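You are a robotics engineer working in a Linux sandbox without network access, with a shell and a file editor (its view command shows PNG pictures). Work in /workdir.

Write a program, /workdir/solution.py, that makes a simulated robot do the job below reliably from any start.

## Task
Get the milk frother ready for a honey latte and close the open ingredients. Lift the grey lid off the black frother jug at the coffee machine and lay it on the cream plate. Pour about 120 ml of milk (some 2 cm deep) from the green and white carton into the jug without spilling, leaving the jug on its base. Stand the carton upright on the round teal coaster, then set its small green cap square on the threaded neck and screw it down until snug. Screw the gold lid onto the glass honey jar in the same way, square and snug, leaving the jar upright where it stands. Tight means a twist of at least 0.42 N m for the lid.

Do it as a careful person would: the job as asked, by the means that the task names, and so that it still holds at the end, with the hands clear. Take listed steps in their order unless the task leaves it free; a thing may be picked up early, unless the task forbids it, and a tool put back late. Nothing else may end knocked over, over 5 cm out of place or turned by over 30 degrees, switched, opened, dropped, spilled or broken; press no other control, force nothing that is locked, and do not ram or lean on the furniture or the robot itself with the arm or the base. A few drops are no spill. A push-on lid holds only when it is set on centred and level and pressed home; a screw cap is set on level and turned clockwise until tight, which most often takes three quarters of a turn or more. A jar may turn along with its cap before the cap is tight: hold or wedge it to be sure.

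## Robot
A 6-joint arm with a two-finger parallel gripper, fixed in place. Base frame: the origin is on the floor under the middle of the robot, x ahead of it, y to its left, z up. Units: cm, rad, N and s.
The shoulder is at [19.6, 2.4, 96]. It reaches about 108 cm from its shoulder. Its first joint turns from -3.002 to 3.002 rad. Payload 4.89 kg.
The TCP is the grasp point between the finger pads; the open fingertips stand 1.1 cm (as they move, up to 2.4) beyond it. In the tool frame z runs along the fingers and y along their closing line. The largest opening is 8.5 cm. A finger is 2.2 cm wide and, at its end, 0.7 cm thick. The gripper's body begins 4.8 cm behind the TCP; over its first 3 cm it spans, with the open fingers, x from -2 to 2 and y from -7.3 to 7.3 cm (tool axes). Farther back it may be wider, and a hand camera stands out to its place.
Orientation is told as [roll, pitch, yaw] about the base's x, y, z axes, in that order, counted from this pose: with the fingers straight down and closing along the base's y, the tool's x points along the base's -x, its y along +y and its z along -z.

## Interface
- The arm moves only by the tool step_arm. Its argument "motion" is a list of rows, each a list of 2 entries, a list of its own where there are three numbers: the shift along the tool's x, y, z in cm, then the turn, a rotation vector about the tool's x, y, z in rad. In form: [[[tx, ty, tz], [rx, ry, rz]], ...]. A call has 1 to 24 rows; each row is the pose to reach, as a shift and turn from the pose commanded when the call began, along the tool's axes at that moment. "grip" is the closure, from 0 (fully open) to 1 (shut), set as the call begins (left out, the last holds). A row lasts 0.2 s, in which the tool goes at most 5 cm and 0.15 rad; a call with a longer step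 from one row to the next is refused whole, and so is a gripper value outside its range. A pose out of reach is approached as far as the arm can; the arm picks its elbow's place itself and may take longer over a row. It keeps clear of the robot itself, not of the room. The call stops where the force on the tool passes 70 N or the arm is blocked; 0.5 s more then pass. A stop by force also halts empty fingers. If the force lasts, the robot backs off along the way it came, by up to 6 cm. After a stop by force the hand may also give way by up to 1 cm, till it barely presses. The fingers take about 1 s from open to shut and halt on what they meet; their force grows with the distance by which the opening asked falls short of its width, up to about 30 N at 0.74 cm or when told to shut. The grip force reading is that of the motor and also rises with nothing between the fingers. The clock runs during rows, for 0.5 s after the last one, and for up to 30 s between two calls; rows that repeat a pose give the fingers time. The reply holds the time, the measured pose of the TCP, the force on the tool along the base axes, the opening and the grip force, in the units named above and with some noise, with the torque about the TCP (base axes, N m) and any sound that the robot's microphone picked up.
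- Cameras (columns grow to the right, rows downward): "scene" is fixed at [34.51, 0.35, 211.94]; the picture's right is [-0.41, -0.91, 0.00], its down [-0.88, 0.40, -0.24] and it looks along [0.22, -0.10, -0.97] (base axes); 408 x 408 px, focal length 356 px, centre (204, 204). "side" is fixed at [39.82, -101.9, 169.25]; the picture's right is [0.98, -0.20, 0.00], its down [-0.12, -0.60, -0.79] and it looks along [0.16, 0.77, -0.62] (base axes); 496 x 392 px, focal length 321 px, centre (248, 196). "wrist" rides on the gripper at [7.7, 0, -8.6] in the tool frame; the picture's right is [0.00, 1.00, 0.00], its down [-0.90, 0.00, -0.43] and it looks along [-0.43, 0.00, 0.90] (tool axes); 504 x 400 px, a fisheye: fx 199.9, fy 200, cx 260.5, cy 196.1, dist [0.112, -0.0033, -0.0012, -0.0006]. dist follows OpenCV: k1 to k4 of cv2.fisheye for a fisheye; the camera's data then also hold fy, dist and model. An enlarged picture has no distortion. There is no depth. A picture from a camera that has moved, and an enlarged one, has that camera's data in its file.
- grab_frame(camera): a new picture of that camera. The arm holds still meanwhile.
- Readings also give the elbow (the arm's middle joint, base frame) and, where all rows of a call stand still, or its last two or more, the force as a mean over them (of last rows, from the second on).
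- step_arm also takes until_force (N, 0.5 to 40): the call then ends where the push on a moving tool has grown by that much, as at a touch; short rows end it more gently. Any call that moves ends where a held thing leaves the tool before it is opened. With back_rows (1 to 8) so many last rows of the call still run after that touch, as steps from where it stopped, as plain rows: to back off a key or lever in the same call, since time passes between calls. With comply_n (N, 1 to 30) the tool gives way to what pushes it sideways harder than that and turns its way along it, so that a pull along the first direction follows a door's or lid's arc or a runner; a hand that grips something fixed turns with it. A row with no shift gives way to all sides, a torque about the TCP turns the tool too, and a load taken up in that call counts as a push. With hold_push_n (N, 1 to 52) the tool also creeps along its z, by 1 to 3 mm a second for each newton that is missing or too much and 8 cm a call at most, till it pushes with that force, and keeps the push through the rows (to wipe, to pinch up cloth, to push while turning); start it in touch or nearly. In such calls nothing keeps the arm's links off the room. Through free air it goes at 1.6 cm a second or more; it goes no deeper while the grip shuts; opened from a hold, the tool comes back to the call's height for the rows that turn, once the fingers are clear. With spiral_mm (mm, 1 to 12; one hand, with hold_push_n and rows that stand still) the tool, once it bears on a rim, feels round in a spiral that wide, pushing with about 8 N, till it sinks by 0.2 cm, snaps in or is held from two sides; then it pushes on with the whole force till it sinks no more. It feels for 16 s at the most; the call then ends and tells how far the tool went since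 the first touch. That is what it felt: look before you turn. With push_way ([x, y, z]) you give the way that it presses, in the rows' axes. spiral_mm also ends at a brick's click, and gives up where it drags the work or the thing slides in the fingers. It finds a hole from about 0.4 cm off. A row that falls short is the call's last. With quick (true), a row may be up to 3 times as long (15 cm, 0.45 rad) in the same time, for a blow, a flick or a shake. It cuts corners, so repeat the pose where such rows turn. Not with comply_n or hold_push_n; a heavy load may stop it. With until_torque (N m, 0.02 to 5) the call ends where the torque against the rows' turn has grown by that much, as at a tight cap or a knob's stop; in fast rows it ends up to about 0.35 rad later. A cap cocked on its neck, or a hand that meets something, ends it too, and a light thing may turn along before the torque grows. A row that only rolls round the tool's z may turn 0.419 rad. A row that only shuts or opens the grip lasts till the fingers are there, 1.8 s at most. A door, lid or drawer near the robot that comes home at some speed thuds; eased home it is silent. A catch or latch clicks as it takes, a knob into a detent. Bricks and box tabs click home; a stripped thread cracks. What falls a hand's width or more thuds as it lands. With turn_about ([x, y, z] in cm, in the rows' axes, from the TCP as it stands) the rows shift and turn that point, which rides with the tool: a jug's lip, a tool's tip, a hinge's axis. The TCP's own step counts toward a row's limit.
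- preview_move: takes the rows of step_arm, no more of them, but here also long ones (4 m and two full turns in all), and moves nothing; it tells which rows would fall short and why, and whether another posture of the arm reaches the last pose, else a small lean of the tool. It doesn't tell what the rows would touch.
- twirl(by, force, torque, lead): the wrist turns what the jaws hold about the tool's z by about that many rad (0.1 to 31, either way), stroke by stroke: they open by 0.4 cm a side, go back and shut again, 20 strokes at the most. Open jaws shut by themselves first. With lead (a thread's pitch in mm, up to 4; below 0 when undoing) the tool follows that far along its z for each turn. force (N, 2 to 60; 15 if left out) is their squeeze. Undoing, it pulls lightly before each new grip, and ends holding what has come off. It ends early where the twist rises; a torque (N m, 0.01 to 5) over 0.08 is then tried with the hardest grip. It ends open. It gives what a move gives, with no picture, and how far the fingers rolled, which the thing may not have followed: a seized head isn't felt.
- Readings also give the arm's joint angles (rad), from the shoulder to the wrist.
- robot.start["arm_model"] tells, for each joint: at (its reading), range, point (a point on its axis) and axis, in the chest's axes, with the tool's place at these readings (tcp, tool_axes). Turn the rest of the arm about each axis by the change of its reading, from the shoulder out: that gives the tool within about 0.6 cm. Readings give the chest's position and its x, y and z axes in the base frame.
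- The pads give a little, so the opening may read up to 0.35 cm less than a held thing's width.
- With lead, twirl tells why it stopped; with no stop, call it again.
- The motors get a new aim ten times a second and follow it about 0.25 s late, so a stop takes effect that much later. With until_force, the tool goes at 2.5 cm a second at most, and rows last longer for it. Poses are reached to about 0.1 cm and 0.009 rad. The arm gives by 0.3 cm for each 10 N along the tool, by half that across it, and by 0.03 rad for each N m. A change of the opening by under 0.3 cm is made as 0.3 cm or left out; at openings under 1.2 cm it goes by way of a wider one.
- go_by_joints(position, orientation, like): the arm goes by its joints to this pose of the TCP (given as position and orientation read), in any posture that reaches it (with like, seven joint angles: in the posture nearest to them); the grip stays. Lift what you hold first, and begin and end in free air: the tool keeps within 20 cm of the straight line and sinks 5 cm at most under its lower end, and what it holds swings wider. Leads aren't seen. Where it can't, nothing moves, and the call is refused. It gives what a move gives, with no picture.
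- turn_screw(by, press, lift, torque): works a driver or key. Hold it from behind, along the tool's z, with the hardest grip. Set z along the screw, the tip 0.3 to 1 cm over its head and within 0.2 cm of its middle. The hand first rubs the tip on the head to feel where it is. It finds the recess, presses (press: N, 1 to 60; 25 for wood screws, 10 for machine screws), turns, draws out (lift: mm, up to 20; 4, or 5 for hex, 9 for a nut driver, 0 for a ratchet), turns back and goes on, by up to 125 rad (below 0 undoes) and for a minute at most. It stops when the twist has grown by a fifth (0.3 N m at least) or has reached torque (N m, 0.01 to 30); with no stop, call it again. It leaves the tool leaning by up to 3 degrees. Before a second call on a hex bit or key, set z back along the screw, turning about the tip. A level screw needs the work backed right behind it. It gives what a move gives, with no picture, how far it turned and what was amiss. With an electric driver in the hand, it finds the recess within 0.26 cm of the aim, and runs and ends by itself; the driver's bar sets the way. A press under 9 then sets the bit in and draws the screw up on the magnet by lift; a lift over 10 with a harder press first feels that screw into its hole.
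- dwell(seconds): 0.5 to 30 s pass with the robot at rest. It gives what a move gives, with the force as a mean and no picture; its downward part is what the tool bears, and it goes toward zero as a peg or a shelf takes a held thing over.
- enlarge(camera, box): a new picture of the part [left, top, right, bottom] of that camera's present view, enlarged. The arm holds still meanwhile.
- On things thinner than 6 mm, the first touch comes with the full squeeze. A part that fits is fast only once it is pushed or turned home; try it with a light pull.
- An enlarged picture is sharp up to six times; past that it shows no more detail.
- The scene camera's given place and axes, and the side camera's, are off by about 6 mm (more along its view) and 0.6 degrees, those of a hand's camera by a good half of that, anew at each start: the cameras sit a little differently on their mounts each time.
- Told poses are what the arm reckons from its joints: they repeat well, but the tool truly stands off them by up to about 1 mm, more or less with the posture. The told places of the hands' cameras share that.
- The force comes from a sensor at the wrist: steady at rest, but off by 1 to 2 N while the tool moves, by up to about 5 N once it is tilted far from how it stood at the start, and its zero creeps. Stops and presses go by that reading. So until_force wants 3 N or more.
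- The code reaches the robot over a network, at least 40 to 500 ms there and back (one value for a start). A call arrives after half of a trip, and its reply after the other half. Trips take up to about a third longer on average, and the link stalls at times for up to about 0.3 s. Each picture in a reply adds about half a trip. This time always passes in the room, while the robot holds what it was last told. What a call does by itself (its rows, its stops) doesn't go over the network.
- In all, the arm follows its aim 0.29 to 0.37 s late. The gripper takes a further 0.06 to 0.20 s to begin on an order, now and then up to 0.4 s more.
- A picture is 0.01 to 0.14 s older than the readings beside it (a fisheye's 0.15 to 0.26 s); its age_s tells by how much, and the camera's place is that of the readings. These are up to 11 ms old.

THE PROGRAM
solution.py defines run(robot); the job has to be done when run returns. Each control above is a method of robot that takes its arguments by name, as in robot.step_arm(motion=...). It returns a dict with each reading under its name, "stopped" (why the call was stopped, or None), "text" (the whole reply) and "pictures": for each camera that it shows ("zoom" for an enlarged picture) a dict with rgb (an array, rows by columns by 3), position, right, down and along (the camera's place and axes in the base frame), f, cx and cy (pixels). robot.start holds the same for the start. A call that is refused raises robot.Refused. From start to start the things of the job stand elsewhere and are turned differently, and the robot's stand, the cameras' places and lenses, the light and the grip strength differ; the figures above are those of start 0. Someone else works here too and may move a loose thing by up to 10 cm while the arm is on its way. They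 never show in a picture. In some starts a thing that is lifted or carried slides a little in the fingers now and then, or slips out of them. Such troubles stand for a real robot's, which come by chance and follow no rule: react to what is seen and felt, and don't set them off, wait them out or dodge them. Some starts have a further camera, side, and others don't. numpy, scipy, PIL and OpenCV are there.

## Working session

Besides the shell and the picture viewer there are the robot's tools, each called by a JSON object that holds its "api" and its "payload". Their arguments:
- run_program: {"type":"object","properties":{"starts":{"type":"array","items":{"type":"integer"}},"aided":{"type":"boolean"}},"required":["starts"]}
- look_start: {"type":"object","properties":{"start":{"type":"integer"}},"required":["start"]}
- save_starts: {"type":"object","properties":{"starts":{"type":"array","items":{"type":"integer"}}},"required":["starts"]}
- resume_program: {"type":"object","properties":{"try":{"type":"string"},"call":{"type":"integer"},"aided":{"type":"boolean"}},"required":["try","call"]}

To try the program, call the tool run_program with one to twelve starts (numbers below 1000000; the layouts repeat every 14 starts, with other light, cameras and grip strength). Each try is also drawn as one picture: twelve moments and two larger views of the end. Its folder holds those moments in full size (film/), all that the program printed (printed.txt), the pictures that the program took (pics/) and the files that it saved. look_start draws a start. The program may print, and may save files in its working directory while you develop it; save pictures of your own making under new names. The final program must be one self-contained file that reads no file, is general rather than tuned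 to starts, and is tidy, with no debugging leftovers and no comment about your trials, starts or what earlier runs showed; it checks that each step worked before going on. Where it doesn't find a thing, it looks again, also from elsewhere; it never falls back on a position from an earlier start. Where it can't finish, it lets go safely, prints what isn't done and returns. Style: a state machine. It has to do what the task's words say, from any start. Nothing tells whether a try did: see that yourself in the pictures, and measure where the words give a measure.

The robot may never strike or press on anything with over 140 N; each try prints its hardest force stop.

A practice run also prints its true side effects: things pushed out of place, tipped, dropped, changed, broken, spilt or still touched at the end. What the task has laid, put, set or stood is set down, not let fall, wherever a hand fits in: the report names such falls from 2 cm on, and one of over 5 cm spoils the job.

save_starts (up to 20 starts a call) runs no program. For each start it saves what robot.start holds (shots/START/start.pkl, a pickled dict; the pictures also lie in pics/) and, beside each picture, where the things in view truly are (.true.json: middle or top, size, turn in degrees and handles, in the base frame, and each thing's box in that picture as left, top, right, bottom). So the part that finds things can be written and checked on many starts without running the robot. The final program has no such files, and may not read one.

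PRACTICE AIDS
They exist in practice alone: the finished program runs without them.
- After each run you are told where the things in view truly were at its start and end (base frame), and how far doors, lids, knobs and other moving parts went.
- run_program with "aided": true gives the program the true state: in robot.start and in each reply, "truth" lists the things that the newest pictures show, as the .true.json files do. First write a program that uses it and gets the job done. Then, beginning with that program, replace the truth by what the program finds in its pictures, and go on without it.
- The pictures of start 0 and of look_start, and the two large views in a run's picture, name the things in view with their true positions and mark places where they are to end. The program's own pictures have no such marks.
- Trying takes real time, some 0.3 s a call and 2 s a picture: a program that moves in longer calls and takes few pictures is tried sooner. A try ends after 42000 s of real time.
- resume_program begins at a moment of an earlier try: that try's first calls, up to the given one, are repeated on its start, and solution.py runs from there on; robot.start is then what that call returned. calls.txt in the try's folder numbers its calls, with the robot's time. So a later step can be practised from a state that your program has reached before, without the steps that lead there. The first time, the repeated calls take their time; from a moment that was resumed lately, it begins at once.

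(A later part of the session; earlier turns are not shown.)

{"api": "run_program", "payload": {"starts": [28,29,30,31,32,33,34,35,36,37], "aided": true}}

```text
start 28: the program ran to its end; ended at 241 s after 114 calls; force stops 0; side effects: jam/cap is still touched; picture: runs/015_start28/film.png
truly, at the start (base frame, cm): frother lid middle [72.0, 19.2, 118.0], turned 0.0 degrees; side plate middle [82.9, -35.3, 92.6], turned 76.0 degrees; milk carton middle [56.1, -22.1, 103.1], turned 87.0 degrees; frother jug middle [72.0, 19.2, 110.5], turned 0.0 degrees; coaster middle [44.7, -56.6, 91.9], turned 118.0 degrees; preserve jar middle [80.0, -14.9, 96.4], turned -137.0 degrees
truly, at the end (base frame, cm): frother lid middle [82.8, -35.1, 93.8], turned -9.0 degrees; side plate middle [82.9, -35.3, 92.6], turned 76.0 degrees; milk carton middle [45.0, -56.9, 103.9], turned 34.0 degrees; frother jug middle [72.0, 19.2, 110.5], turned 0.0 degrees; coaster middle [44.7, -56.6, 91.9], turned 118.0 degrees; preserve jar middle [80.0, -14.9, 96.4], turned -137.0 degrees; lid middle [80.0, -14.8, 101.2], turned -64.0 degrees; milk frother base middle [72.0, 19.2, 102.0], turned -90.0 degrees; milk frother base cord middle [90.3, 20.8, 99.8]; frother plug middle [102.3, 18.5, 103.5], turned -90.0 degrees; pod drawer stand middle [81.5, 26.6, 95.4], turned -90.0 degrees; pod drawer middle [77.7, 26.6, 93.3], slid to 0.01 (shut 0.0, open 24.0)
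truly, parts that move: coffee machine lid turns from 0 (shut) to 80 (open) degrees: -0 at the start, -0 to -0 on the way, -0 at the end; brew button slides from 0 (shut) to 2 (open) mm: -0 at the start, -0 to -0 on the way, -0 at the end; cup size dial turns from -50 (shut) to 50 (open) degrees: -0 at the start, -0 to -0 on the way, -0 at the end; pod drawer slides from 0 (shut) to 240 (open) mm: 0.1 at the start, 0.1 to 0.1 on the way, 0.1 at the end; frother button slides from 0 (shut) to 2 (open) mm: -0 at the start, -0 to -0 on the way, -0 at the end; dishwasher cancel button slides from 0 (shut) to 2 (open) mm: -0 at the start, -0 to -0 on the way, -0 at the end; dishwasher start button slides from 0 (shut) to 2 (open) mm: -0 at the start, -0 to -0 on the way, -0 at the end; coffee corner top drawer slides from 0 (shut) to 420 (open) mm: 0 at the start, 0 to 0 on the way, 0 at the end
!! screw_gold_lid the gold lid met nothing
milk 120 carton 801 t 241

start 29: the program ran to its end; ended at 203 s after 101 calls; force stops 0; side effects: milk/cap is still touched; picture: runs/015_start29/film.png
truly, at the start (base frame, cm): frother lid middle [72.0, 19.2, 118.0], turned 0.0 degrees; side plate middle [88.0, -35.2, 92.6], turned 109.0 degrees; milk carton middle [51.4, -15.5, 103.1], turned 113.0 degrees; frother jug middle [72.0, 19.2, 110.5], turned 0.0 degrees; coaster middle [43.3, -44.0, 91.9], turned 111.0 degrees; preserve jar middle [70.2, -13.4, 96.4], turned -123.0 degrees; coffee machine lid middle [73.1, 32.8, 128.4], turned to -0.0 degrees (shut 0.0, open 80.0); coffee machine plug middle [68.5, 41.7, 123.5], turned 0.0 degrees
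truly, at the end (base frame, cm): frother lid middle [88.1, -35.1, 93.8], turned -52.0 degrees; side plate middle [88.0, -35.2, 92.6], turned 109.0 degrees; milk carton middle [43.4, -43.9, 103.9], turned 41.0 degrees; frother jug middle [72.0, 19.2, 110.5], turned 0.0 degrees; coaster middle [43.3, -44.0, 91.9], turned 111.0 degrees; preserve jar middle [70.2, -13.4, 96.4], turned -123.0 degrees; lid middle [43.3, -43.9, 115.7], turned 150.0 degrees; wash program dial middle [33.7, -22.0, 82.7], turned to -90.0 degrees (shut -90.0, open 45.0)
truly, parts that move: coffee machine lid turns from 0 (shut) to 80 (open) degrees: -0 at the start, -0 to -0 on the way, -0 at the end; brew button slides from 0 (shut) to 2 (open) mm: -0 at the start, -0 to -0 on the way, -0 at the end; cup size dial turns from -50 (shut) to 50 (open) degrees: -0 at the start, -0 to -0 on the way, -0 at the end; pod drawer slides from 0 (shut) to 240 (open) mm: 0.1 at the start, 0.1 to 0.1 on the way, 0.1 at the end; wash program dial turns from -90 (shut) to 45 (open) degrees: -90 at the start, -90 to -90 on the way, -90 at the end; frother button slides from 0 (shut) to 2 (open) mm: -0 at the start, -0 to -0 on the way, -0 at the end; dishwasher start button slides from 0 (shut) to 2 (open) mm: -0 at the start, -0 to -0 on the way, -0 at the end
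!! screw_cap the cap doesn't go over the neck
milk 120 carton 661 t 203

start 30: the program ran to its end; ended at 253 s after 126 calls; force stops 0; side effects: none; picture: runs/015_start30/film.png
truly, at the start (base frame, cm): frother lid middle [67.0, 19.2, 118.0], turned 0.0 degrees; side plate middle [71.5, -45.6, 92.6], turned 20.0 degrees; milk carton middle [57.6, -25.4, 103.1], turned -173.0 degrees; frother jug middle [67.0, 19.2, 110.5], turned 0.0 degrees; coaster middle [40.9, -55.6, 91.9], turned 88.0 degrees; preserve jar middle [81.8, -3.4, 96.4], turned -148.0 degrees
truly, at the end (base frame, cm): frother lid middle [69.5, -45.7, 93.9], turned -36.0 degrees; side plate middle [71.2, -45.6, 92.6], turned 20.0 degrees; milk carton middle [41.1, -55.6, 103.9], turned 108.0 degrees; frother jug middle [67.0, 19.2, 110.5], turned 0.0 degrees; coaster middle [40.9, -55.6, 91.9], turned 88.0 degrees; preserve jar middle [81.9, -3.6, 96.4], turned -150.0 degrees; lid middle [41.1, -55.6, 115.4], turned -122.0 degrees
truly, parts that move: coffee machine lid turns from 0 (shut) to 80 (open) degrees: -0 at the start, -0 to -0 on the way, -0 at the end; brew button slides from 0 (shut) to 2 (open) mm: -0 at the start, -0 to -0 on the way, -0 at the end; cup size dial turns from -50 (shut) to 50 (open) degrees: -0 at the start, -0 to -0 on the way, -0 at the end; pod drawer slides from 0 (shut) to 240 (open) mm: 0.1 at the start, 0.1 to 0.1 on the way, 0.1 at the end; frother button slides from 0 (shut) to 2 (open) mm: -0 at the start, -0 to -0 on the way, -0 at the end; dishwasher cancel button slides from 0 (shut) to 2 (open) mm: -0 at the start, -0 to -0 on the way, -0 at the end; dishwasher start button slides from 0 (shut) to 2 (open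) mm: -0 at the start, -0 to -0 on the way, -0 at the end
milk 120 carton 704 t 253

start 31: the program ran to its end; ended at 267 s after 127 calls; force stops 0; side effects: none; picture: runs/015_start31/film.png
truly, at the start (base frame, cm): frother lid middle [72.0, 24.2, 118.0], turned 0.0 degrees; side plate middle [80.3, -29.2, 92.6], turned -160.0 degrees; milk carton middle [43.2, -9.0, 103.1], turned -120.0 degrees; frother jug middle [72.0, 24.2, 110.5], turned 0.0 degrees; coaster middle [49.1, -39.4, 91.9], turned 167.0 degrees; preserve jar middle [65.2, -8.7, 96.4], turned 15.0 degrees
truly, at the end (base frame, cm): frother lid middle [80.3, -29.3, 93.8], turned -50.0 degrees; side plate middle [80.3, -29.2, 92.6], turned -159.0 degrees; milk carton middle [49.2, -39.3, 103.9], turned 128.0 degrees; frother jug middle [72.0, 24.2, 110.5], turned 0.0 degrees; coaster middle [49.1, -39.4, 91.9], turned 167.0 degrees; preserve jar middle [65.2, -8.6, 96.4], turned 14.0 degrees; lid middle [65.2, -8.6, 100.9], turned 45.0 degrees; frother button middle [66.9, 24.2, 101.8], slid to -0.0 (shut 0.0, open 0.2); coffee pod middle [67.3, 22.9, 94.2], turned -99.0 degrees; milk frother base middle [72.0, 24.2, 102.0], turned -90.0 degrees; lid middle [49.2, -39.3, 115.4], turned -116.0 degrees; coffee pod middle [67.3, 28.9, 94.2], turned -95.0 degrees; wash program dial middle [33.7, -17.0, 82.7], turned to -90.0 degrees (shut -90.0, open 45.0); milk frother base cord middle [90.3, 25.8, 99.8]; pod drawer middle [77.7, 31.6, 93.3], slid to 0.01 (shut 0.0, open 24.0); pod drawer stand middle [81.5, 31.6, 95.4], turned -90.0 degrees
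truly, parts that move: frother button slides from 0 (shut) to 2 (open) mm: -0 at the start, -0 to -0 on the way, -0 at the end; coffee machine lid turns from 0 (shut) to 80 (open) degrees: -0 at the start, -0 to -0 on the way, -0 at the end; brew button slides from 0 (shut) to 2 (open) mm: -0 at the start, -0 to -0 on the way, -0 at the end; cup size dial turns from -50 (shut) to 50 (open) degrees: -0 at the start, -0 to -0 on the way, -0 at the end; wash program dial turns from -90 (shut) to 45 (open) degrees: -90 at the start, -90 to -90 on the way, -90 at the end; dishwasher start button slides from 0 (shut) to 2 (open) mm: -0 at the start, -0 to -0 on the way, -0 at the end; dishwasher cancel button slides from 0 (shut) to 2 (open) mm: -0 at the start, -0 to -0 on the way, -0 at the end; coffee corner top drawer slides from 0 (shut) to 420 (open) mm: 0 at the start, 0 to 0 on the way, 0 at the end
!! tighten_gold_lid the arm was stopped in row 4: the held thing left the tool; the commanded pose is now the 
milk 120 carton 600 t 267

start 32: the program ran to its end; ended at 241 s after 131 calls; force stops 0; side effects: none; picture: runs/015_start32/film.png
truly, at the start (base frame, cm): frother lid middle [72.0, 14.2, 118.0], turned 0.0 degrees; side plate middle [89.5, -40.9, 92.6], turned -176.0 degrees; milk carton middle [73.5, -9.4, 103.1], turned -4.0 degrees; frother jug middle [72.0, 14.2, 110.5], turned 0.0 degrees; coaster middle [46.3, -53.3, 91.9], turned 105.0 degrees; preserve jar middle [84.7, -15.1, 96.4], turned -86.0 degrees
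truly, at the end (base frame, cm): frother lid middle [89.5, -40.8, 93.8], turned -55.0 degrees; side plate middle [89.5, -40.9, 92.6], turned -176.0 degrees; milk carton middle [46.4, -53.6, 103.9], turned -56.0 degrees; frother jug middle [72.0, 14.2, 110.5], turned 0.0 degrees; coaster middle [46.3, -53.3, 91.9], turned 105.0 degrees; preserve jar middle [84.7, -15.1, 96.4], turned -87.0 degrees; lid middle [46.4, -53.6, 115.4], turned -109.0 degrees
truly, parts that move: coffee machine lid turns from 0 (shut) to 80 (open) degrees: -0 at the start, -0 to -0 on the way, -0 at the end; brew button slides from 0 (shut) to 2 (open) mm: -0 at the start, -0 to -0 on the way, -0 at the end; cup size dial turns from -50 (shut) to 50 (open) degrees: -0 at the start, -0 to -0 on the way, -0 at the end; pod drawer slides from 0 (shut) to 240 (open) mm: 0.1 at the start, 0.1 to 0.1 on the way, 0.1 at the end; frother button slides from 0 (shut) to 2 (open) mm: -0 at the start, -0 to -0 on the way, -0 at the end; dishwasher start button slides from 0 (shut) to 2 (open) mm: -0 at the start, -0 to -0 on the way, -0 at the end; dishwasher cancel button slides from 0 (shut) to 2 (open) mm: -0 at the start, -0 to -0 on the way, -0 at the end
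milk 120 carton 742 t 241

start 33: the program ran to its end; ended at 238 s after 127 calls; force stops 0; side effects: jam/cap is still touched; picture: runs/015_start33/film.png
truly, at the start (base frame, cm): frother lid middle [77.0, 24.2, 118.0], turned 0.0 degrees; side plate middle [82.7, -41.9, 92.6], turned -126.0 degrees; milk carton middle [65.5, -21.8, 103.1], turned -19.0 degrees; frother jug middle [77.0, 24.2, 110.5], turned 0.0 degrees; coaster middle [43.3, -61.4, 91.9], turned -6.0 degrees; preserve jar middle [65.6, 1.9, 96.4], turned 131.0 degrees
truly, at the end (base frame, cm): frother lid middle [82.4, -41.9, 93.8], turned -24.0 degrees; side plate middle [82.7, -41.9, 92.6], turned -126.0 degrees; milk carton middle [43.5, -61.4, 103.9], turned -69.0 degrees; frother jug middle [77.0, 24.2, 110.5], turned 0.0 degrees; coaster middle [43.3, -61.4, 91.9], turned -6.0 degrees; preserve jar middle [65.8, 1.9, 96.4], turned 121.0 degrees; lid middle [65.8, 1.9, 100.9], turned 46.0 degrees; frother button middle [71.9, 24.2, 101.8], slid to -0.0 (shut 0.0, open 0.2); coffee pod middle [72.3, 22.9, 94.2], turned -99.0 degrees; milk frother base middle [77.0, 24.2, 102.0], turned -90.0 degrees; coffee pod middle [72.3, 28.9, 94.2], turned -95.0 degrees; pod drawer middle [82.7, 31.6, 93.3], slid to 0.01 (shut 0.0, open 24.0); coffee corner top drawer middle [60.8, 25.1, 75.5], slid to 0.0 (shut 0.0, open 42.0); pod drawer stand middle [86.5, 31.6, 95.4], turned -90.0 degrees; milk frother base cord middle [95.3, 25.8, 99.8]; wash program dial middle [38.7, -17.0, 82.7], turned to -90.0 degrees (shut -90.0, open 45.0)
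truly, parts that move: coffee machine lid turns from 0 (shut) to 80 (open) degrees: -0 at the start, -0 to -0 on the way, -0 at the end; cup size dial turns from -50 (shut) to 50 (open) degrees: -0 at the start, -0 to -0 on the way, -0 at the end; pod drawer slides from 0 (shut) to 240 (open) mm: 0.1 at the start, 0.1 to 0.1 on the way, 0.1 at the end; wash program dial turns from -90 (shut) to 45 (open) degrees: -90 at the start, -90 to -90 on the way, -90 at the end; frother button slides from 0 (shut) to 2 (open) mm: -0 at the start, -0 to -0 on the way, -0 at the end; dishwasher cancel button slides from 0 (shut) to 2 (open) mm: -0 at the start, -0 to -0 on the way, -0 at the end; coffee corner top drawer slides from 0 (shut) to 420 (open) mm: 0 at the start, 0 to 0 on the way, 0 at the end
!! tighten_gold_lid the arm was stopped in row 4: the held thing left the tool; the commanded pose is now the 
milk 120 carton 808 t 238

start 34: the program ran to its end; ended at 98 s after 54 calls; force stops 0; side effects: milk is still touched; picture: runs/015_start34/film.png
truly, at the start (base frame, cm): frother lid middle [72.0, 19.2, 118.0], turned 0.0 degrees; side plate middle [75.0, -33.9, 92.6], turned 64.0 degrees; milk carton middle [49.7, -9.4, 103.1], turned 24.0 degrees; frother jug middle [72.0, 19.2, 110.5], turned 0.0 degrees; coaster middle [37.9, -50.7, 91.9], turned 177.0 degrees; preserve jar middle [73.0, -12.4, 96.4], turned 67.0 degrees
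truly, at the end (base frame, cm): frother lid middle [74.8, -33.8, 93.8], turned -55.0 degrees; side plate middle [75.0, -33.9, 92.6], turned 64.0 degrees; milk carton middle [23.2, -47.0, 110.4], turned -54.0 degrees; frother jug middle [72.0, 19.2, 110.5], turned 0.0 degrees; coaster middle [37.9, -50.7, 91.9], turned 177.0 degrees; preserve jar middle [73.0, -12.4, 96.4], turned 67.0 degrees; dishwasher start button middle [35.0, -51.2, 82.9], slid to -0.0 (shut 0.0, open 0.2); lid middle [50.0, -30.0, 92.0], turned 0.0 degrees; wash program dial middle [33.7, -22.0, 82.7], turned to -90.0 degrees (shut -90.0, open 45.0)
truly, parts that move: coffee machine lid turns from 0 (shut) to 80 (open) degrees: -0 at the start, -0 to -0 on the way, -0 at the end; brew button slides from 0 (shut) to 2 (open) mm: -0 at the start, -0 to -0 on the way, -0 at the end; cup size dial turns from -50 (shut) to 50 (open) degrees: -0 at the start, -0 to -0 on the way, -0 at the end; pod drawer slides from 0 (shut) to 240 (open) mm: 0.1 at the start, 0.1 to 0.1 on the way, 0.1 at the end; wash program dial turns from -90 (shut) to 45 (open) degrees: -90 at the start, -90 to -90 on the way, -90 at the end; frother button slides from 0 (shut) to 2 (open) mm: -0 at the start, -0 to -0 on the way, -0 at the end; coffee corner top drawer slides from 0 (shut) to 420 (open) mm: 0 at the start, 0 to 0 on the way, 0 at the end; dishwasher start button slides from 0 (shut) to 2 (open) mm: -0 at the start, -0 to -0 on the way, -0 at the end
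!! stand_carton the arm fell short of its aim
milk 120 carton 777 t 98

start 35: the program ran to its end; ended at 182 s after 101 calls; force stops 0; side effects: milk/cap is still touched; picture: runs/015_start35/film.png
truly, at the start (base frame, cm): frother lid middle [77.0, 24.2, 118.0], turned 0.0 degrees; side plate middle [89.9, -33.6, 92.6], turned 53.0 degrees; milk carton middle [46.3, -10.9, 103.1], turned -126.0 degrees; frother jug middle [77.0, 24.2, 110.5], turned 0.0 degrees; coaster middle [47.4, -41.3, 91.9], turned 168.0 degrees; preserve jar middle [62.9, -19.6, 96.4], turned -128.0 degrees
truly, at the end (base frame, cm): frother lid middle [89.9, -33.7, 93.8], turned -51.0 degrees; side plate middle [89.9, -33.6, 92.6], turned 53.0 degrees; milk carton middle [47.5, -40.7, 103.9], turned -134.0 degrees; frother jug middle [77.0, 24.2, 110.5], turned 0.0 degrees; coaster middle [47.4, -41.3, 91.9], turned 168.0 degrees; preserve jar middle [62.9, -19.6, 96.4], turned -128.0 degrees; lid middle [47.5, -40.7, 115.7], turned 27.0 degrees
truly, parts that move: coffee machine lid turns from 0 (shut) to 80 (open) degrees: -0 at the start, -0 to -0 on the way, -0 at the end; cup size dial turns from -50 (shut) to 50 (open) degrees: -0 at the start, -0 to -0 on the way, -0 at the end; brew button slides from 0 (shut) to 2 (open) mm: -0 at the start, -0 to -0 on the way, -0 at the end; pod drawer slides from 0 (shut) to 240 (open) mm: 0.1 at the start, 0.1 to 0.1 on the way, 0.1 at the end; wash program dial turns from -90 (shut) to 45 (open) degrees: -90 at the start, -90 to -90 on the way, -90 at the end; frother button slides from 0 (shut) to 2 (open) mm: -0 at the start, -0 to -0 on the way, -0 at the end; dishwasher start button slides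 from 0 (shut) to 2 (open) mm: -0 at the start, -0 to -0 on the way, -0 at the end; dishwasher cancel button slides from 0 (shut) to 2 (open) mm: -0 at the start, -0 to -0 on the way, -0 at the end
!! screw_cap the cap doesn't go over the neck
milk 120 carton 735 t 182

start 36: the program ran to its end; ended at 99 s after 51 calls; force stops 0; side effects: milk is still touched; picture: runs/015_start36/film.png
truly, at the start (base frame, cm): frother lid middle [72.0, 19.2, 118.0], turned 0.0 degrees; side plate middle [85.5, -33.0, 92.6], turned 153.0 degrees; milk carton middle [48.0, -16.3, 103.1], turned -110.0 degrees; frother jug middle [72.0, 19.2, 110.5], turned 0.0 degrees; coaster middle [45.6, -60.1, 91.9], turned 172.0 degrees; preserve jar middle [73.9, -4.8, 96.4], turned 107.0 degrees
truly, at the end (base frame, cm): frother lid middle [85.5, -33.0, 93.8], turned -28.0 degrees; side plate middle [85.5, -33.0, 92.6], turned 153.0 degrees; milk carton middle [51.3, -13.2, 110.2], turned -95.0 degrees; frother jug middle [72.0, 19.2, 110.5], turned 0.0 degrees; coaster middle [45.6, -60.1, 91.9], turned 172.0 degrees; preserve jar middle [73.9, -4.8, 96.4], turned 107.0 degrees; lid middle [48.0, 0.0, 92.2], turned 0.0 degrees; lid middle [50.0, -30.0, 92.0], turned 0.0 degrees; wash program dial middle [33.7, -22.0, 82.7], turned to -90.0 degrees (shut -90.0, open 45.0); frother button middle [66.9, 19.2, 101.8], slid to -0.0 (shut 0.0, open 0.2); coffee pod middle [67.3, 17.9, 94.2], turned -99.0 degrees; milk frother base middle [72.0, 19.2, 102.0], turned -90.0 degrees; coffee pod middle [67.3, 23.9, 94.2], turned -95.0 degrees
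truly, parts that move: coffee machine lid turns from 0 (shut) to 80 (open) degrees: -0 at the start, -0 to -0 on the way, -0 at the end; frother button slides from 0 (shut) to 2 (open) mm: -0 at the start, -0 to -0 on the way, -0 at the end; brew button slides from 0 (shut) to 2 (open) mm: -0 at the start, -0 to -0 on the way, -0 at the end; cup size dial turns from -50 (shut) to 50 (open) degrees: -0 at the start, -0 to -0 on the way, -0 at the end; wash program dial turns from -90 (shut) to 45 (open) degrees: -90 at the start, -90 to -90 on the way, -90 at the end; coffee corner top drawer slides from 0 (shut) to 420 (open) mm: 0 at the start, 0 to 0 on the way, 0 at the end
!! pour the arm fell short of its aim
milk 0 carton 688 t 99

start 37: the program ran to its end; ended at 171 s after 101 calls; force stops 0; side effects: milk/cap is still touched; picture: runs/015_start37/film.png
truly, at the start (base frame, cm): frother lid middle [72.0, 19.2, 118.0], turned 0.0 degrees; side plate middle [85.0, -38.1, 92.6], turned 43.0 degrees; milk carton middle [58.3, -15.9, 103.1], turned -106.0 degrees; frother jug middle [72.0, 19.2, 110.5], turned 0.0 degrees; coaster middle [45.3, -41.8, 91.9], turned -23.0 degrees; preserve jar middle [61.9, 3.4, 96.4], turned 85.0 degrees
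truly, at the end (base frame, cm): frother lid middle [84.9, -38.0, 93.8], turned -57.0 degrees; side plate middle [85.0, -38.1, 92.6], turned 43.0 degrees; milk carton middle [45.7, -41.1, 103.9], turned -136.0 degrees; frother jug middle [72.0, 19.2, 110.5], turned 0.0 degrees; coaster middle [45.3, -41.8, 91.9], turned -23.0 degrees; preserve jar middle [61.2, 2.5, 96.4], turned 63.0 degrees; lid middle [45.7, -41.1, 115.7], turned 78.0 degrees; wash program dial middle [33.7, -22.0, 82.7], turned to -90.0 degrees (shut -90.0, open 45.0)
truly, parts that move: coffee machine lid turns from 0 (shut) to 80 (open) degrees: -0 at the start, -0 to -0 on the way, -0 at the end; brew button slides from 0 (shut) to 2 (open) mm: -0 at the start, -0 to -0 on the way, -0 at the end; cup size dial turns from -50 (shut) to 50 (open) degrees: -0 at the start, -0 to -0 on the way, -0 at the end; pod drawer slides from 0 (shut) to 240 (open) mm: 0.1 at the start, 0.1 to 0.1 on the way, 0.1 at the end; frother button slides from 0 (shut) to 2 (open) mm: -0 at the start, -0 to -0 on the way, -0 at the end; wash program dial turns from -90 (shut) to 45 (open) degrees: -90 at the start, -90 to -90 on the way, -90 at the end
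!! screw_cap the cap doesn't go over the neck
milk 120 carton 707 t 170
```

```bash
cd /workdir; ls; ls dev; wc -l dev/*.py
```

```text
dev
pics
runs
shots
solution.py
start0
build.sh
cam.py
collect.py
core.py
debug.py
dump.py
e1.py
e2.py
e3.py
e4.py
e5.py
e6.py
e7.py
e8.py
e9.py
fit.py
geo.py
job.py
layouts.pkl
lib0.py
m.png
milk.py
mont.py
nopour.py
pics.py
pourlib.py
resume.py
showrec.py
t1.py
t2.py
t3.py
t4.py
t5.py
t6.py
t7.py
t8.py
t9.py
things.py
tile.py
tplan.py
vis.py
x1.py
   42 dev/cam.py
   47 dev/collect.py
  303 dev/core.py
   50 dev/debug.py
   12 dev/dump.py
   29 dev/e1.py
   29 dev/e2.py
   28 dev/e3.py
   35 dev/e4.py
   30 dev/e5.py
   18 dev/e6.py
   21 dev/e7.py
   14 dev/e8.py
    8 dev/e9.py
   78 dev/fit.py
   18 dev/geo.py
  404 dev/job.py
   74 dev/lib0.py
   32 dev/milk.py
   11 dev/mont.py
    6 dev/nopour.py
   10 dev/pics.py
   12 dev/pourlib.py
   20 dev/resume.py
   10 dev/showrec.py
   15 dev/t1.py
    3 dev/t2.py
   18 dev/t3.py
   16 dev/t4.py
   35 dev/t5.py
   15 dev/t6.py
   18 dev/t7.py
   11 dev/t8.py
   17 dev/t9.py
   86 dev/things.py
   11 dev/tile.py
   12 dev/tplan.py
  116 dev/vis.py
   17 dev/x1.py
 1731 total
```

```bash
cd /workdir; cat dev/core.py dev/cam.py
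```

```text
"""Gets a milk frother ready, then closes the milk carton and the honey jar.

A state machine (Job) goes through the steps. Everything is found with the wrist camera, and looked
at again just before it is touched. Lengths are in cm, angles in rad, forces in N.
"""
import collections
import heapq
import math
from typing import Callable, NamedTuple

import cv2
import numpy as np
from scipy import ndimage
from scipy.spatial.transform import Rotation

COUNTER = 91.5                       # height of the worktop
WORKTOP = (28.0, 104.0, -78.0, 32.0)  # the part of it that is searched: x from, to, y from, to
TRAVEL = 124.0                       # TCP height that clears everything loose on the worktop
OPEN = 8.52                          # largest opening of the fingers
UP = np.array([0.0, 0.0, 1.0])
DOWNWARD = math.pi / 2               # pitch of a hand that points straight down


class Trouble(Exception):
    """A step did not work out; the state machine decides what to do about it."""


# ---------------------------------------------------------------- geometry

def turn(vector):
    return Rotation.from_rotvec(vector).as_matrix()


def heading(azimuth):
    return np.array([math.cos(azimuth), math.sin(azimuth), 0.0])


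def hand(azimuth, pitch=DOWNWARD):
    """Tool axes of a hand that faces `azimuth` and points `pitch` below the horizontal."""
    return turn([0, 0, azimuth]) @ turn([0, pitch - DOWNWARD, 0]) @ np.diag([-1.0, 1.0, -1.0])


def at(xy, z):
    return np.array([xy[0], xy[1], z], float)


def gap(a, b):
    """Distance of two places on the floor plan."""
    return math.hypot(a[0] - b[0], a[1] - b[1])


def wrap(angle, period=2 * math.pi):
    return (angle + period / 2) % period - period / 2


def tip_reach(opening):
    """How far the fingertips stand beyond the TCP: they swing on 5.7 cm links."""
    return math.sqrt(5.7 ** 2 - (opening / 2 - 0.55) ** 2) - 3.24


class Stance(NamedTuple):
    """A pose of the tool in which the fingers close along a level line."""
    position: np.ndarray
    azimuth: float
    pitch: float = DOWNWARD

    @property
    def pose(self):
        return self.position, hand(self.azimuth, self.pitch)

    def shifted(self, shift):
        return self._replace(position=self.position + shift)

    def toward(self, other, part):
        return Stance(*(mine + part * (theirs - mine) for mine, theirs in zip(self, other)))

    def span(self, other):
        """Distance and turn to another stance."""
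        return (np.linalg.norm(other.position - self.position),
                math.hypot(other.azimuth - self.azimuth, other.pitch - self.pitch))

    def line(self, other, stride=4.0, swing=0.125):
        """Poses on the way to another stance, easing in and out."""
        length, angle = self.span(other)
        count = math.ceil(max(length / stride, angle / swing)) + 2
        speed = np.minimum(np.minimum(np.arange(1, count + 1), np.arange(count, 0, -1)), 2.0)
        return [self.toward(other, part).pose for part in np.cumsum(speed) / speed.sum()]


# ---------------------------------------------------------------- the arm's shape

SHOULDER = np.array([6.0, 0.0, 96.0])
JOINT_LOW = np.array([-2.9, -1.6, 0.2, -1.1, 0.3, -2.98])
JOINT_HIGH = np.array([2.9, 1.9, 2.78, 4.7, 2.84, 2.98])
HAND_BALLS = np.array([             # x, y, z, radius in the tool frame, without the fingers
    [0, 0, -6.9, 2.2], [0, 0, -12, 4.0], [0, 0, -16, 4.0], [0, 0, -20, 4.0], [0, 0, -24.2, 5.2],
    [8.0, 0, -9.9, 2.1], [5.0, 0, -11.2, 1.2], [-4.3, 0, -10.2, 2.7]])


def solve_arm(position, axes):
    """Joint angles and link balls (x, y, z, radius) for a tool pose, or None if out of reach."""
    wrist = position - 24.2 * axes[:, 2] - SHOULDER
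    spread = math.hypot(wrist[0], wrist[1])
    if spread < 17:
        return None
    q1 = math.atan2(wrist[1], wrist[0]) - math.asin(13.4 / spread)
    out, across = heading(q1), heading(q1 + math.pi / 2)
    link = np.cross(axes[:, 2], across)
    link /= np.linalg.norm(link) + 1e-9
    hub = wrist - 10.0 * link - 12.7 * across
    ahead, above = hub @ out, hub[2]
    bend = (ahead ** 2 + above ** 2 - 42.5 ** 2 - 39.2 ** 2) / (2 * 42.5 * 39.2)
    if abs(bend) > 1:
        return None
    q3 = math.acos(bend)
    q2 = math.atan2(ahead, above) - math.atan2(39.2 * math.sin(q3), 42.5 + 39.2 * bend)
    q4 = q2 + q3 - math.atan2(-link[2], link @ out)
    q5 = math.acos(np.clip(axes[:, 2] @ across, -1, 1))
    q6 = math.atan2(-axes[:, 0] @ np.cross(axes[:, 2], link), -axes[:, 0] @ link)
    elbow = 42.5 * (math.sin(q2) * out + math.cos(q2) * UP) + 0.7 * across
    corner = wrist - 10.0 * link
    balls = [np.r_[SHOULDER + hub + (elbow - hub) * k, 5.0] for k in (0, 0.2, 0.4, 0.6, 0.8, 1)]
    balls += [np.r_[SHOULDER + p, 5.2] for p in (corner, (corner + hub) / 2, (corner + wrist) / 2)]
    balls += [np.r_[SHOULDER + 13.1 * across + elbow * k, 6.2] for k in (0.6, 0.8, 1)]
    return np.array([q1, q2, q3, q4, q5, q6]), np.array(balls)


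def stance_at(position, azimuth, pitch=DOWNWARD):
    """A stance whose azimuth is counted so that the last joint stays within half a turn of zero."""
    solved = solve_arm(position, hand(azimuth, pitch))
    rough = solved[0][0] - solved[0][5] if solved else 0.0
    return Stance(position, rough + wrap(azimuth - rough), pitch)


class Obstacles:
    """Upright cylinders (x, y, radius, top) and boxes (low corner, high corner) that the arm must miss."""

    def __init__(self, posts, boxes, opening, load):
        self.posts = np.array(posts, float).reshape(-1, 4)
        self.boxes = np.array(boxes, float).reshape(-1, 2, 3)
        half = opening / 2
        fingers = [[0, side * y, z, r] for side in (-1, 1)
                   for y, z, r in ((half + 0.4, 0.4, 1.3), (half + 1.3, -2.8, 2.0), (5.3, -7.0, 2.2))]
        self.hand = np.vstack([HAND_BALLS, fingers, np.reshape(load, (-1, 4))])

    def distance(self, balls):
        centre, radius = balls[:, None, :3], balls[:, 3:]
        outside = np.maximum(self.boxes[:, 0] - centre, centre - self.boxes[:, 1])
        beside = np.linalg.norm(centre[..., :2] - self.posts[:, :2], axis=2) - self.posts[:, 2]
        over = centre[..., 2] - self.posts[:, 3]
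        to_boxes = np.linalg.norm(np.maximum(outside, 0), axis=2)
        to_posts = np.hypot(np.maximum(beside, 0), np.maximum(over, 0))
        return float((np.hstack([to_boxes, to_posts]) - radius).min(initial=99.0))

    def room(self, poses, least=-99.0):
        """Free room round the arm along the poses; -99 if one is out of reach or has less than `least`."""
        room = 99.0
        for position, axes in poses:
            solved = solve_arm(position, axes)
            if solved is None or np.any(solved[0] < JOINT_LOW) or np.any(solved[0] > JOINT_HIGH):
                return -99.0
            links = solved[1]
            balls = np.c_[position + self.hand[:, :3] @ axes.T, self.hand[:, 3]]
            room = min(room, (links[:, 2] - links[:, 3]).min() - COUNTER, self.distance(np.vstack([links, balls])))
            if room < least:
                return -99.0
        return room

    def choose(self, options, ample=3.0, least=0.3):
        """The first of the options (each a list of stances) with ample room, else the roomiest."""
        best = None
        for stances in options:
            poses = [stances[0].pose] + [pose for a, b in zip(stances, stances[1:]) for pose in a.line(b, 4.0, 0.3)]
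            room = self.room(poses, least)
            if room >= ample:
                return stances
            if room > least:
                best, least = stances, room
        if best is None:
            raise Trouble("there is no room for the hand")
        return best

    def route(self, start, goal):
        """The stances of a short, free way: straight, or over stops higher up and nearer to the robot."""
        needed = min(2.8, max(self.room([start.pose]), 0.0), self.room([goal.pose])) - 0.3
        if needed < -0.5:
            raise Trouble("there is no room for the hand")
        stops = [goal]
        for base in (start, goal, start.toward(goal, 0.5)):
            inward = -heading(math.atan2(base.position[1], base.position[0] - SHOULDER[0]))
            for back in (0, 8, 18):
                for height in {max(base.position[2], z) for z in (0, 108, 114, 120, TRAVEL + 2, 132)}:
                    position = at(base.position + back * inward, height)
                    stops += [end._replace(position=position) for end in (start, goal)]
        stops = [stop for stop in stops if self.room([stop.pose]) >= needed]

        def cost(a, b):
            length, angle = a.span(b)
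            return length + 8 * angle + 8

        def extend(way, here, spent):
            for index, stop in enumerate(stops):
                total = spent + cost(here, stop)
                heapq.heappush(queue, (total + (cost(stop, goal) if index else 0), total, way + (index,)))

        queue, reached = [], set()
        extend((), start, 0.0)
        while queue:
            _, spent, way = heapq.heappop(queue)
            here, before = stops[way[-1]], stops[way[-2]] if len(way) > 1 else start
            if way[-1] in reached or self.room(before.line(here, 3.0), needed) < needed:
                continue
            if way[-1] == 0:
                return [stops[index] for index in way]
            reached.add(way[-1])
            extend(way, here, spent)
        raise Trouble("there is no free way for the arm")


def coffee_corner(jug):
    """Boxes round the drawer stand, coffee machine, wall and shelf, which stand about the jug."""
    x, y = jug[:2]
    return [[[x - 11.5, y - 6.5, COUNTER], [x + 28, y + 24, 99.5]],
            [[x - 6.0, y + 8.5, COUNTER], [x + 27, y + 24, 131.5]],
            [[x - 40, y + 22.5, 0], [x + 40, y + 60, 250]],
            [[x - 33, y + 6.3, 155], [x + 30, y + 24, 180]],
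            [[x + 32, y - 150, 0], [x + 60, y + 24, 250]]]


# ---------------------------------------------------------------- moving

class Arm:
    """Moves given as poses in the base frame; keeps the latest readings."""

    def __init__(self, robot):
        self.robot = robot
        self.note(robot.start)
        self.aim = self.position, self.axes      # the commanded pose, from which rows count

    def note(self, reply):
        self.reply = reply
        self.position = np.array(reply["position"], float)
        self.axes = Rotation.from_euler("xyz", reply["orientation"]).as_matrix() @ hand(0)
        self.joints = np.delete(np.array(reply["joint angles"], float), 2)
        self.opening = reply["width"]
        return reply

    @property
    def stance(self):
        """The present stance, its azimuth counted through whole turns as the last joint has made them."""
        rough = self.joints[0] - self.joints[5]
        azimuth = rough + wrap(math.atan2(-self.axes[0, 1], self.axes[1, 1]) - rough)
        return Stance(self.position, azimuth, math.atan2(-self.axes[2, 2], self.axes[:, 2] @ heading(azimuth)))

    def move(self, poses, **options):
        """One call of step_arm, a pose a row; tells why it stopped early, if it did."""
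        position, axes = self.aim
        rows = [[(axes.T @ (goal - position)).tolist(), Rotation.from_matrix(axes.T @ turned).as_rotvec().tolist()]
                for goal, turned in poses]
        stopped = self.note(self.robot.step_arm(motion=rows, **options))["stopped"]
        position, axes = poses[-1]
        shift, lean = self.position - position, Rotation.from_matrix(self.axes @ axes.T).as_rotvec()
        on_course = not stopped and np.linalg.norm(shift) < 0.25 and np.linalg.norm(lean) < 0.025
        trust = 0.25 if on_course else 1.0
        self.aim = position + trust * shift, turn(trust * lean) @ axes
        return stopped

    def follow(self, poses):
        """Go through the poses, one a row; a stop on the way is trouble."""
        while poses:
            count = len(poses) if len(poses) <= 22 else min(22, len(poses) - 4)
            stopped = self.move(poses[:count])
            if stopped:
                raise Trouble("the arm was " + stopped)
            poses = poses[count:]

    def go(self, *stances, stride=4.0):
        """Go in straight lines through the stances."""
        poses = [pose for a, b in zip((self.stance,) + stances, stances) for pose in a.line(b, stride)]
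        self.follow(poses + poses[-1:])
        length, angle = self.stance.span(stances[-1])
        if length > 1.0 or angle > 0.06:
            raise Trouble("the arm fell short of its aim")

    def feel(self, shift, force, stride=0.3):
        """Creep along a shift until something pushes back; tells whether it did."""
        count = min(24, max(2, math.ceil(np.linalg.norm(shift) / stride)))
        position, axes = self.aim
        return bool(self.move([(position + shift * (k + 1) / count, axes) for k in range(count)], until_force=force))

    def twist(self, count, step, **options):
        """Rows that each roll the tool clockwise by `step`."""
        position, axes = self.aim
        return self.move([(position, axes @ turn([0, 0, step * (k + 1)])) for k in range(count)], **options)

    def grip(self, opening):
        self.twist(2, 0.0, grip=min(1.0, max(0.0, 1 - opening / OPEN)))

    def weigh(self):
        """Mean downward force on the tool while the arm rests."""
        return -self.note(self.robot.dwell(seconds=0.5))["mean force"][2]


# ---------------------------------------------------------------- pictures

class View:
    """A picture with its camera, whose told place is corrected by `shift`."""

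    def __init__(self, picture, shift=0.0):
        self.picture = picture
        self.rgb = np.asarray(picture["rgb"], np.float32) / 255
        self.axes = np.array([picture["right"], picture["down"], picture["along"]], float).T
        self.position = np.array(picture["position"], float) + shift
        self.focal = np.array([picture["f"], picture.get("fy", picture["f"])])
        self.centre = np.array([picture["cx"], picture["cy"]])
        self.bend = picture["dist"] if picture.get("model") == "fisheye" else None

    def pixels(self, points):
        local = (np.asarray(points, float) - self.position) @ self.axes
        if self.bend is None:
            return self.centre + self.focal * local[..., :2] / np.maximum(local[..., 2:], 1e-3)
        off = np.linalg.norm(local[..., :2], axis=-1, keepdims=True) + 1e-9
        angle = np.arctan2(off, local[..., 2:])
        bent = angle * (1 + sum(k * np.minimum(angle, 1.5) ** (2 * n + 2) for n, k in enumerate(self.bend)))
        return self.centre + self.focal * bent * local[..., :2] / off

    def sample(self, points):
        """Colours (0 to 1) seen at a 2-D array of points, and where the picture shows them."""
        where = (self.pixels(points) - 0.5).astype(np.float32)
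        u, v = where[..., 0], where[..., 1]
        height, width = self.rgb.shape[:2]
        shown = (u > 1) & (u < width - 2) & (v > 1) & (v < height - 2)
        if self.bend is not None:
            shown &= np.hypot(u - self.centre[0], v - self.centre[1]) < 0.48 * width
        return cv2.remap(self.rgb, u, v, cv2.INTER_LINEAR, borderMode=cv2.BORDER_REPLICATE), shown

    def box(self, middle, radius):
        """The square of the picture that holds a ball."""
        seen = self.pixels(middle + radius * np.vstack([np.eye(3), -np.eye(3)]))
        height, width = self.rgb.shape[:2]
        half = np.clip(np.ptp(seen, axis=0).max() / 2, 20, height / 2)
        u, v = np.clip(self.pixels(middle), half, [width - half, height - half])
        return [int(u - half), int(v - half), int(u + half), int(v + half)]
```

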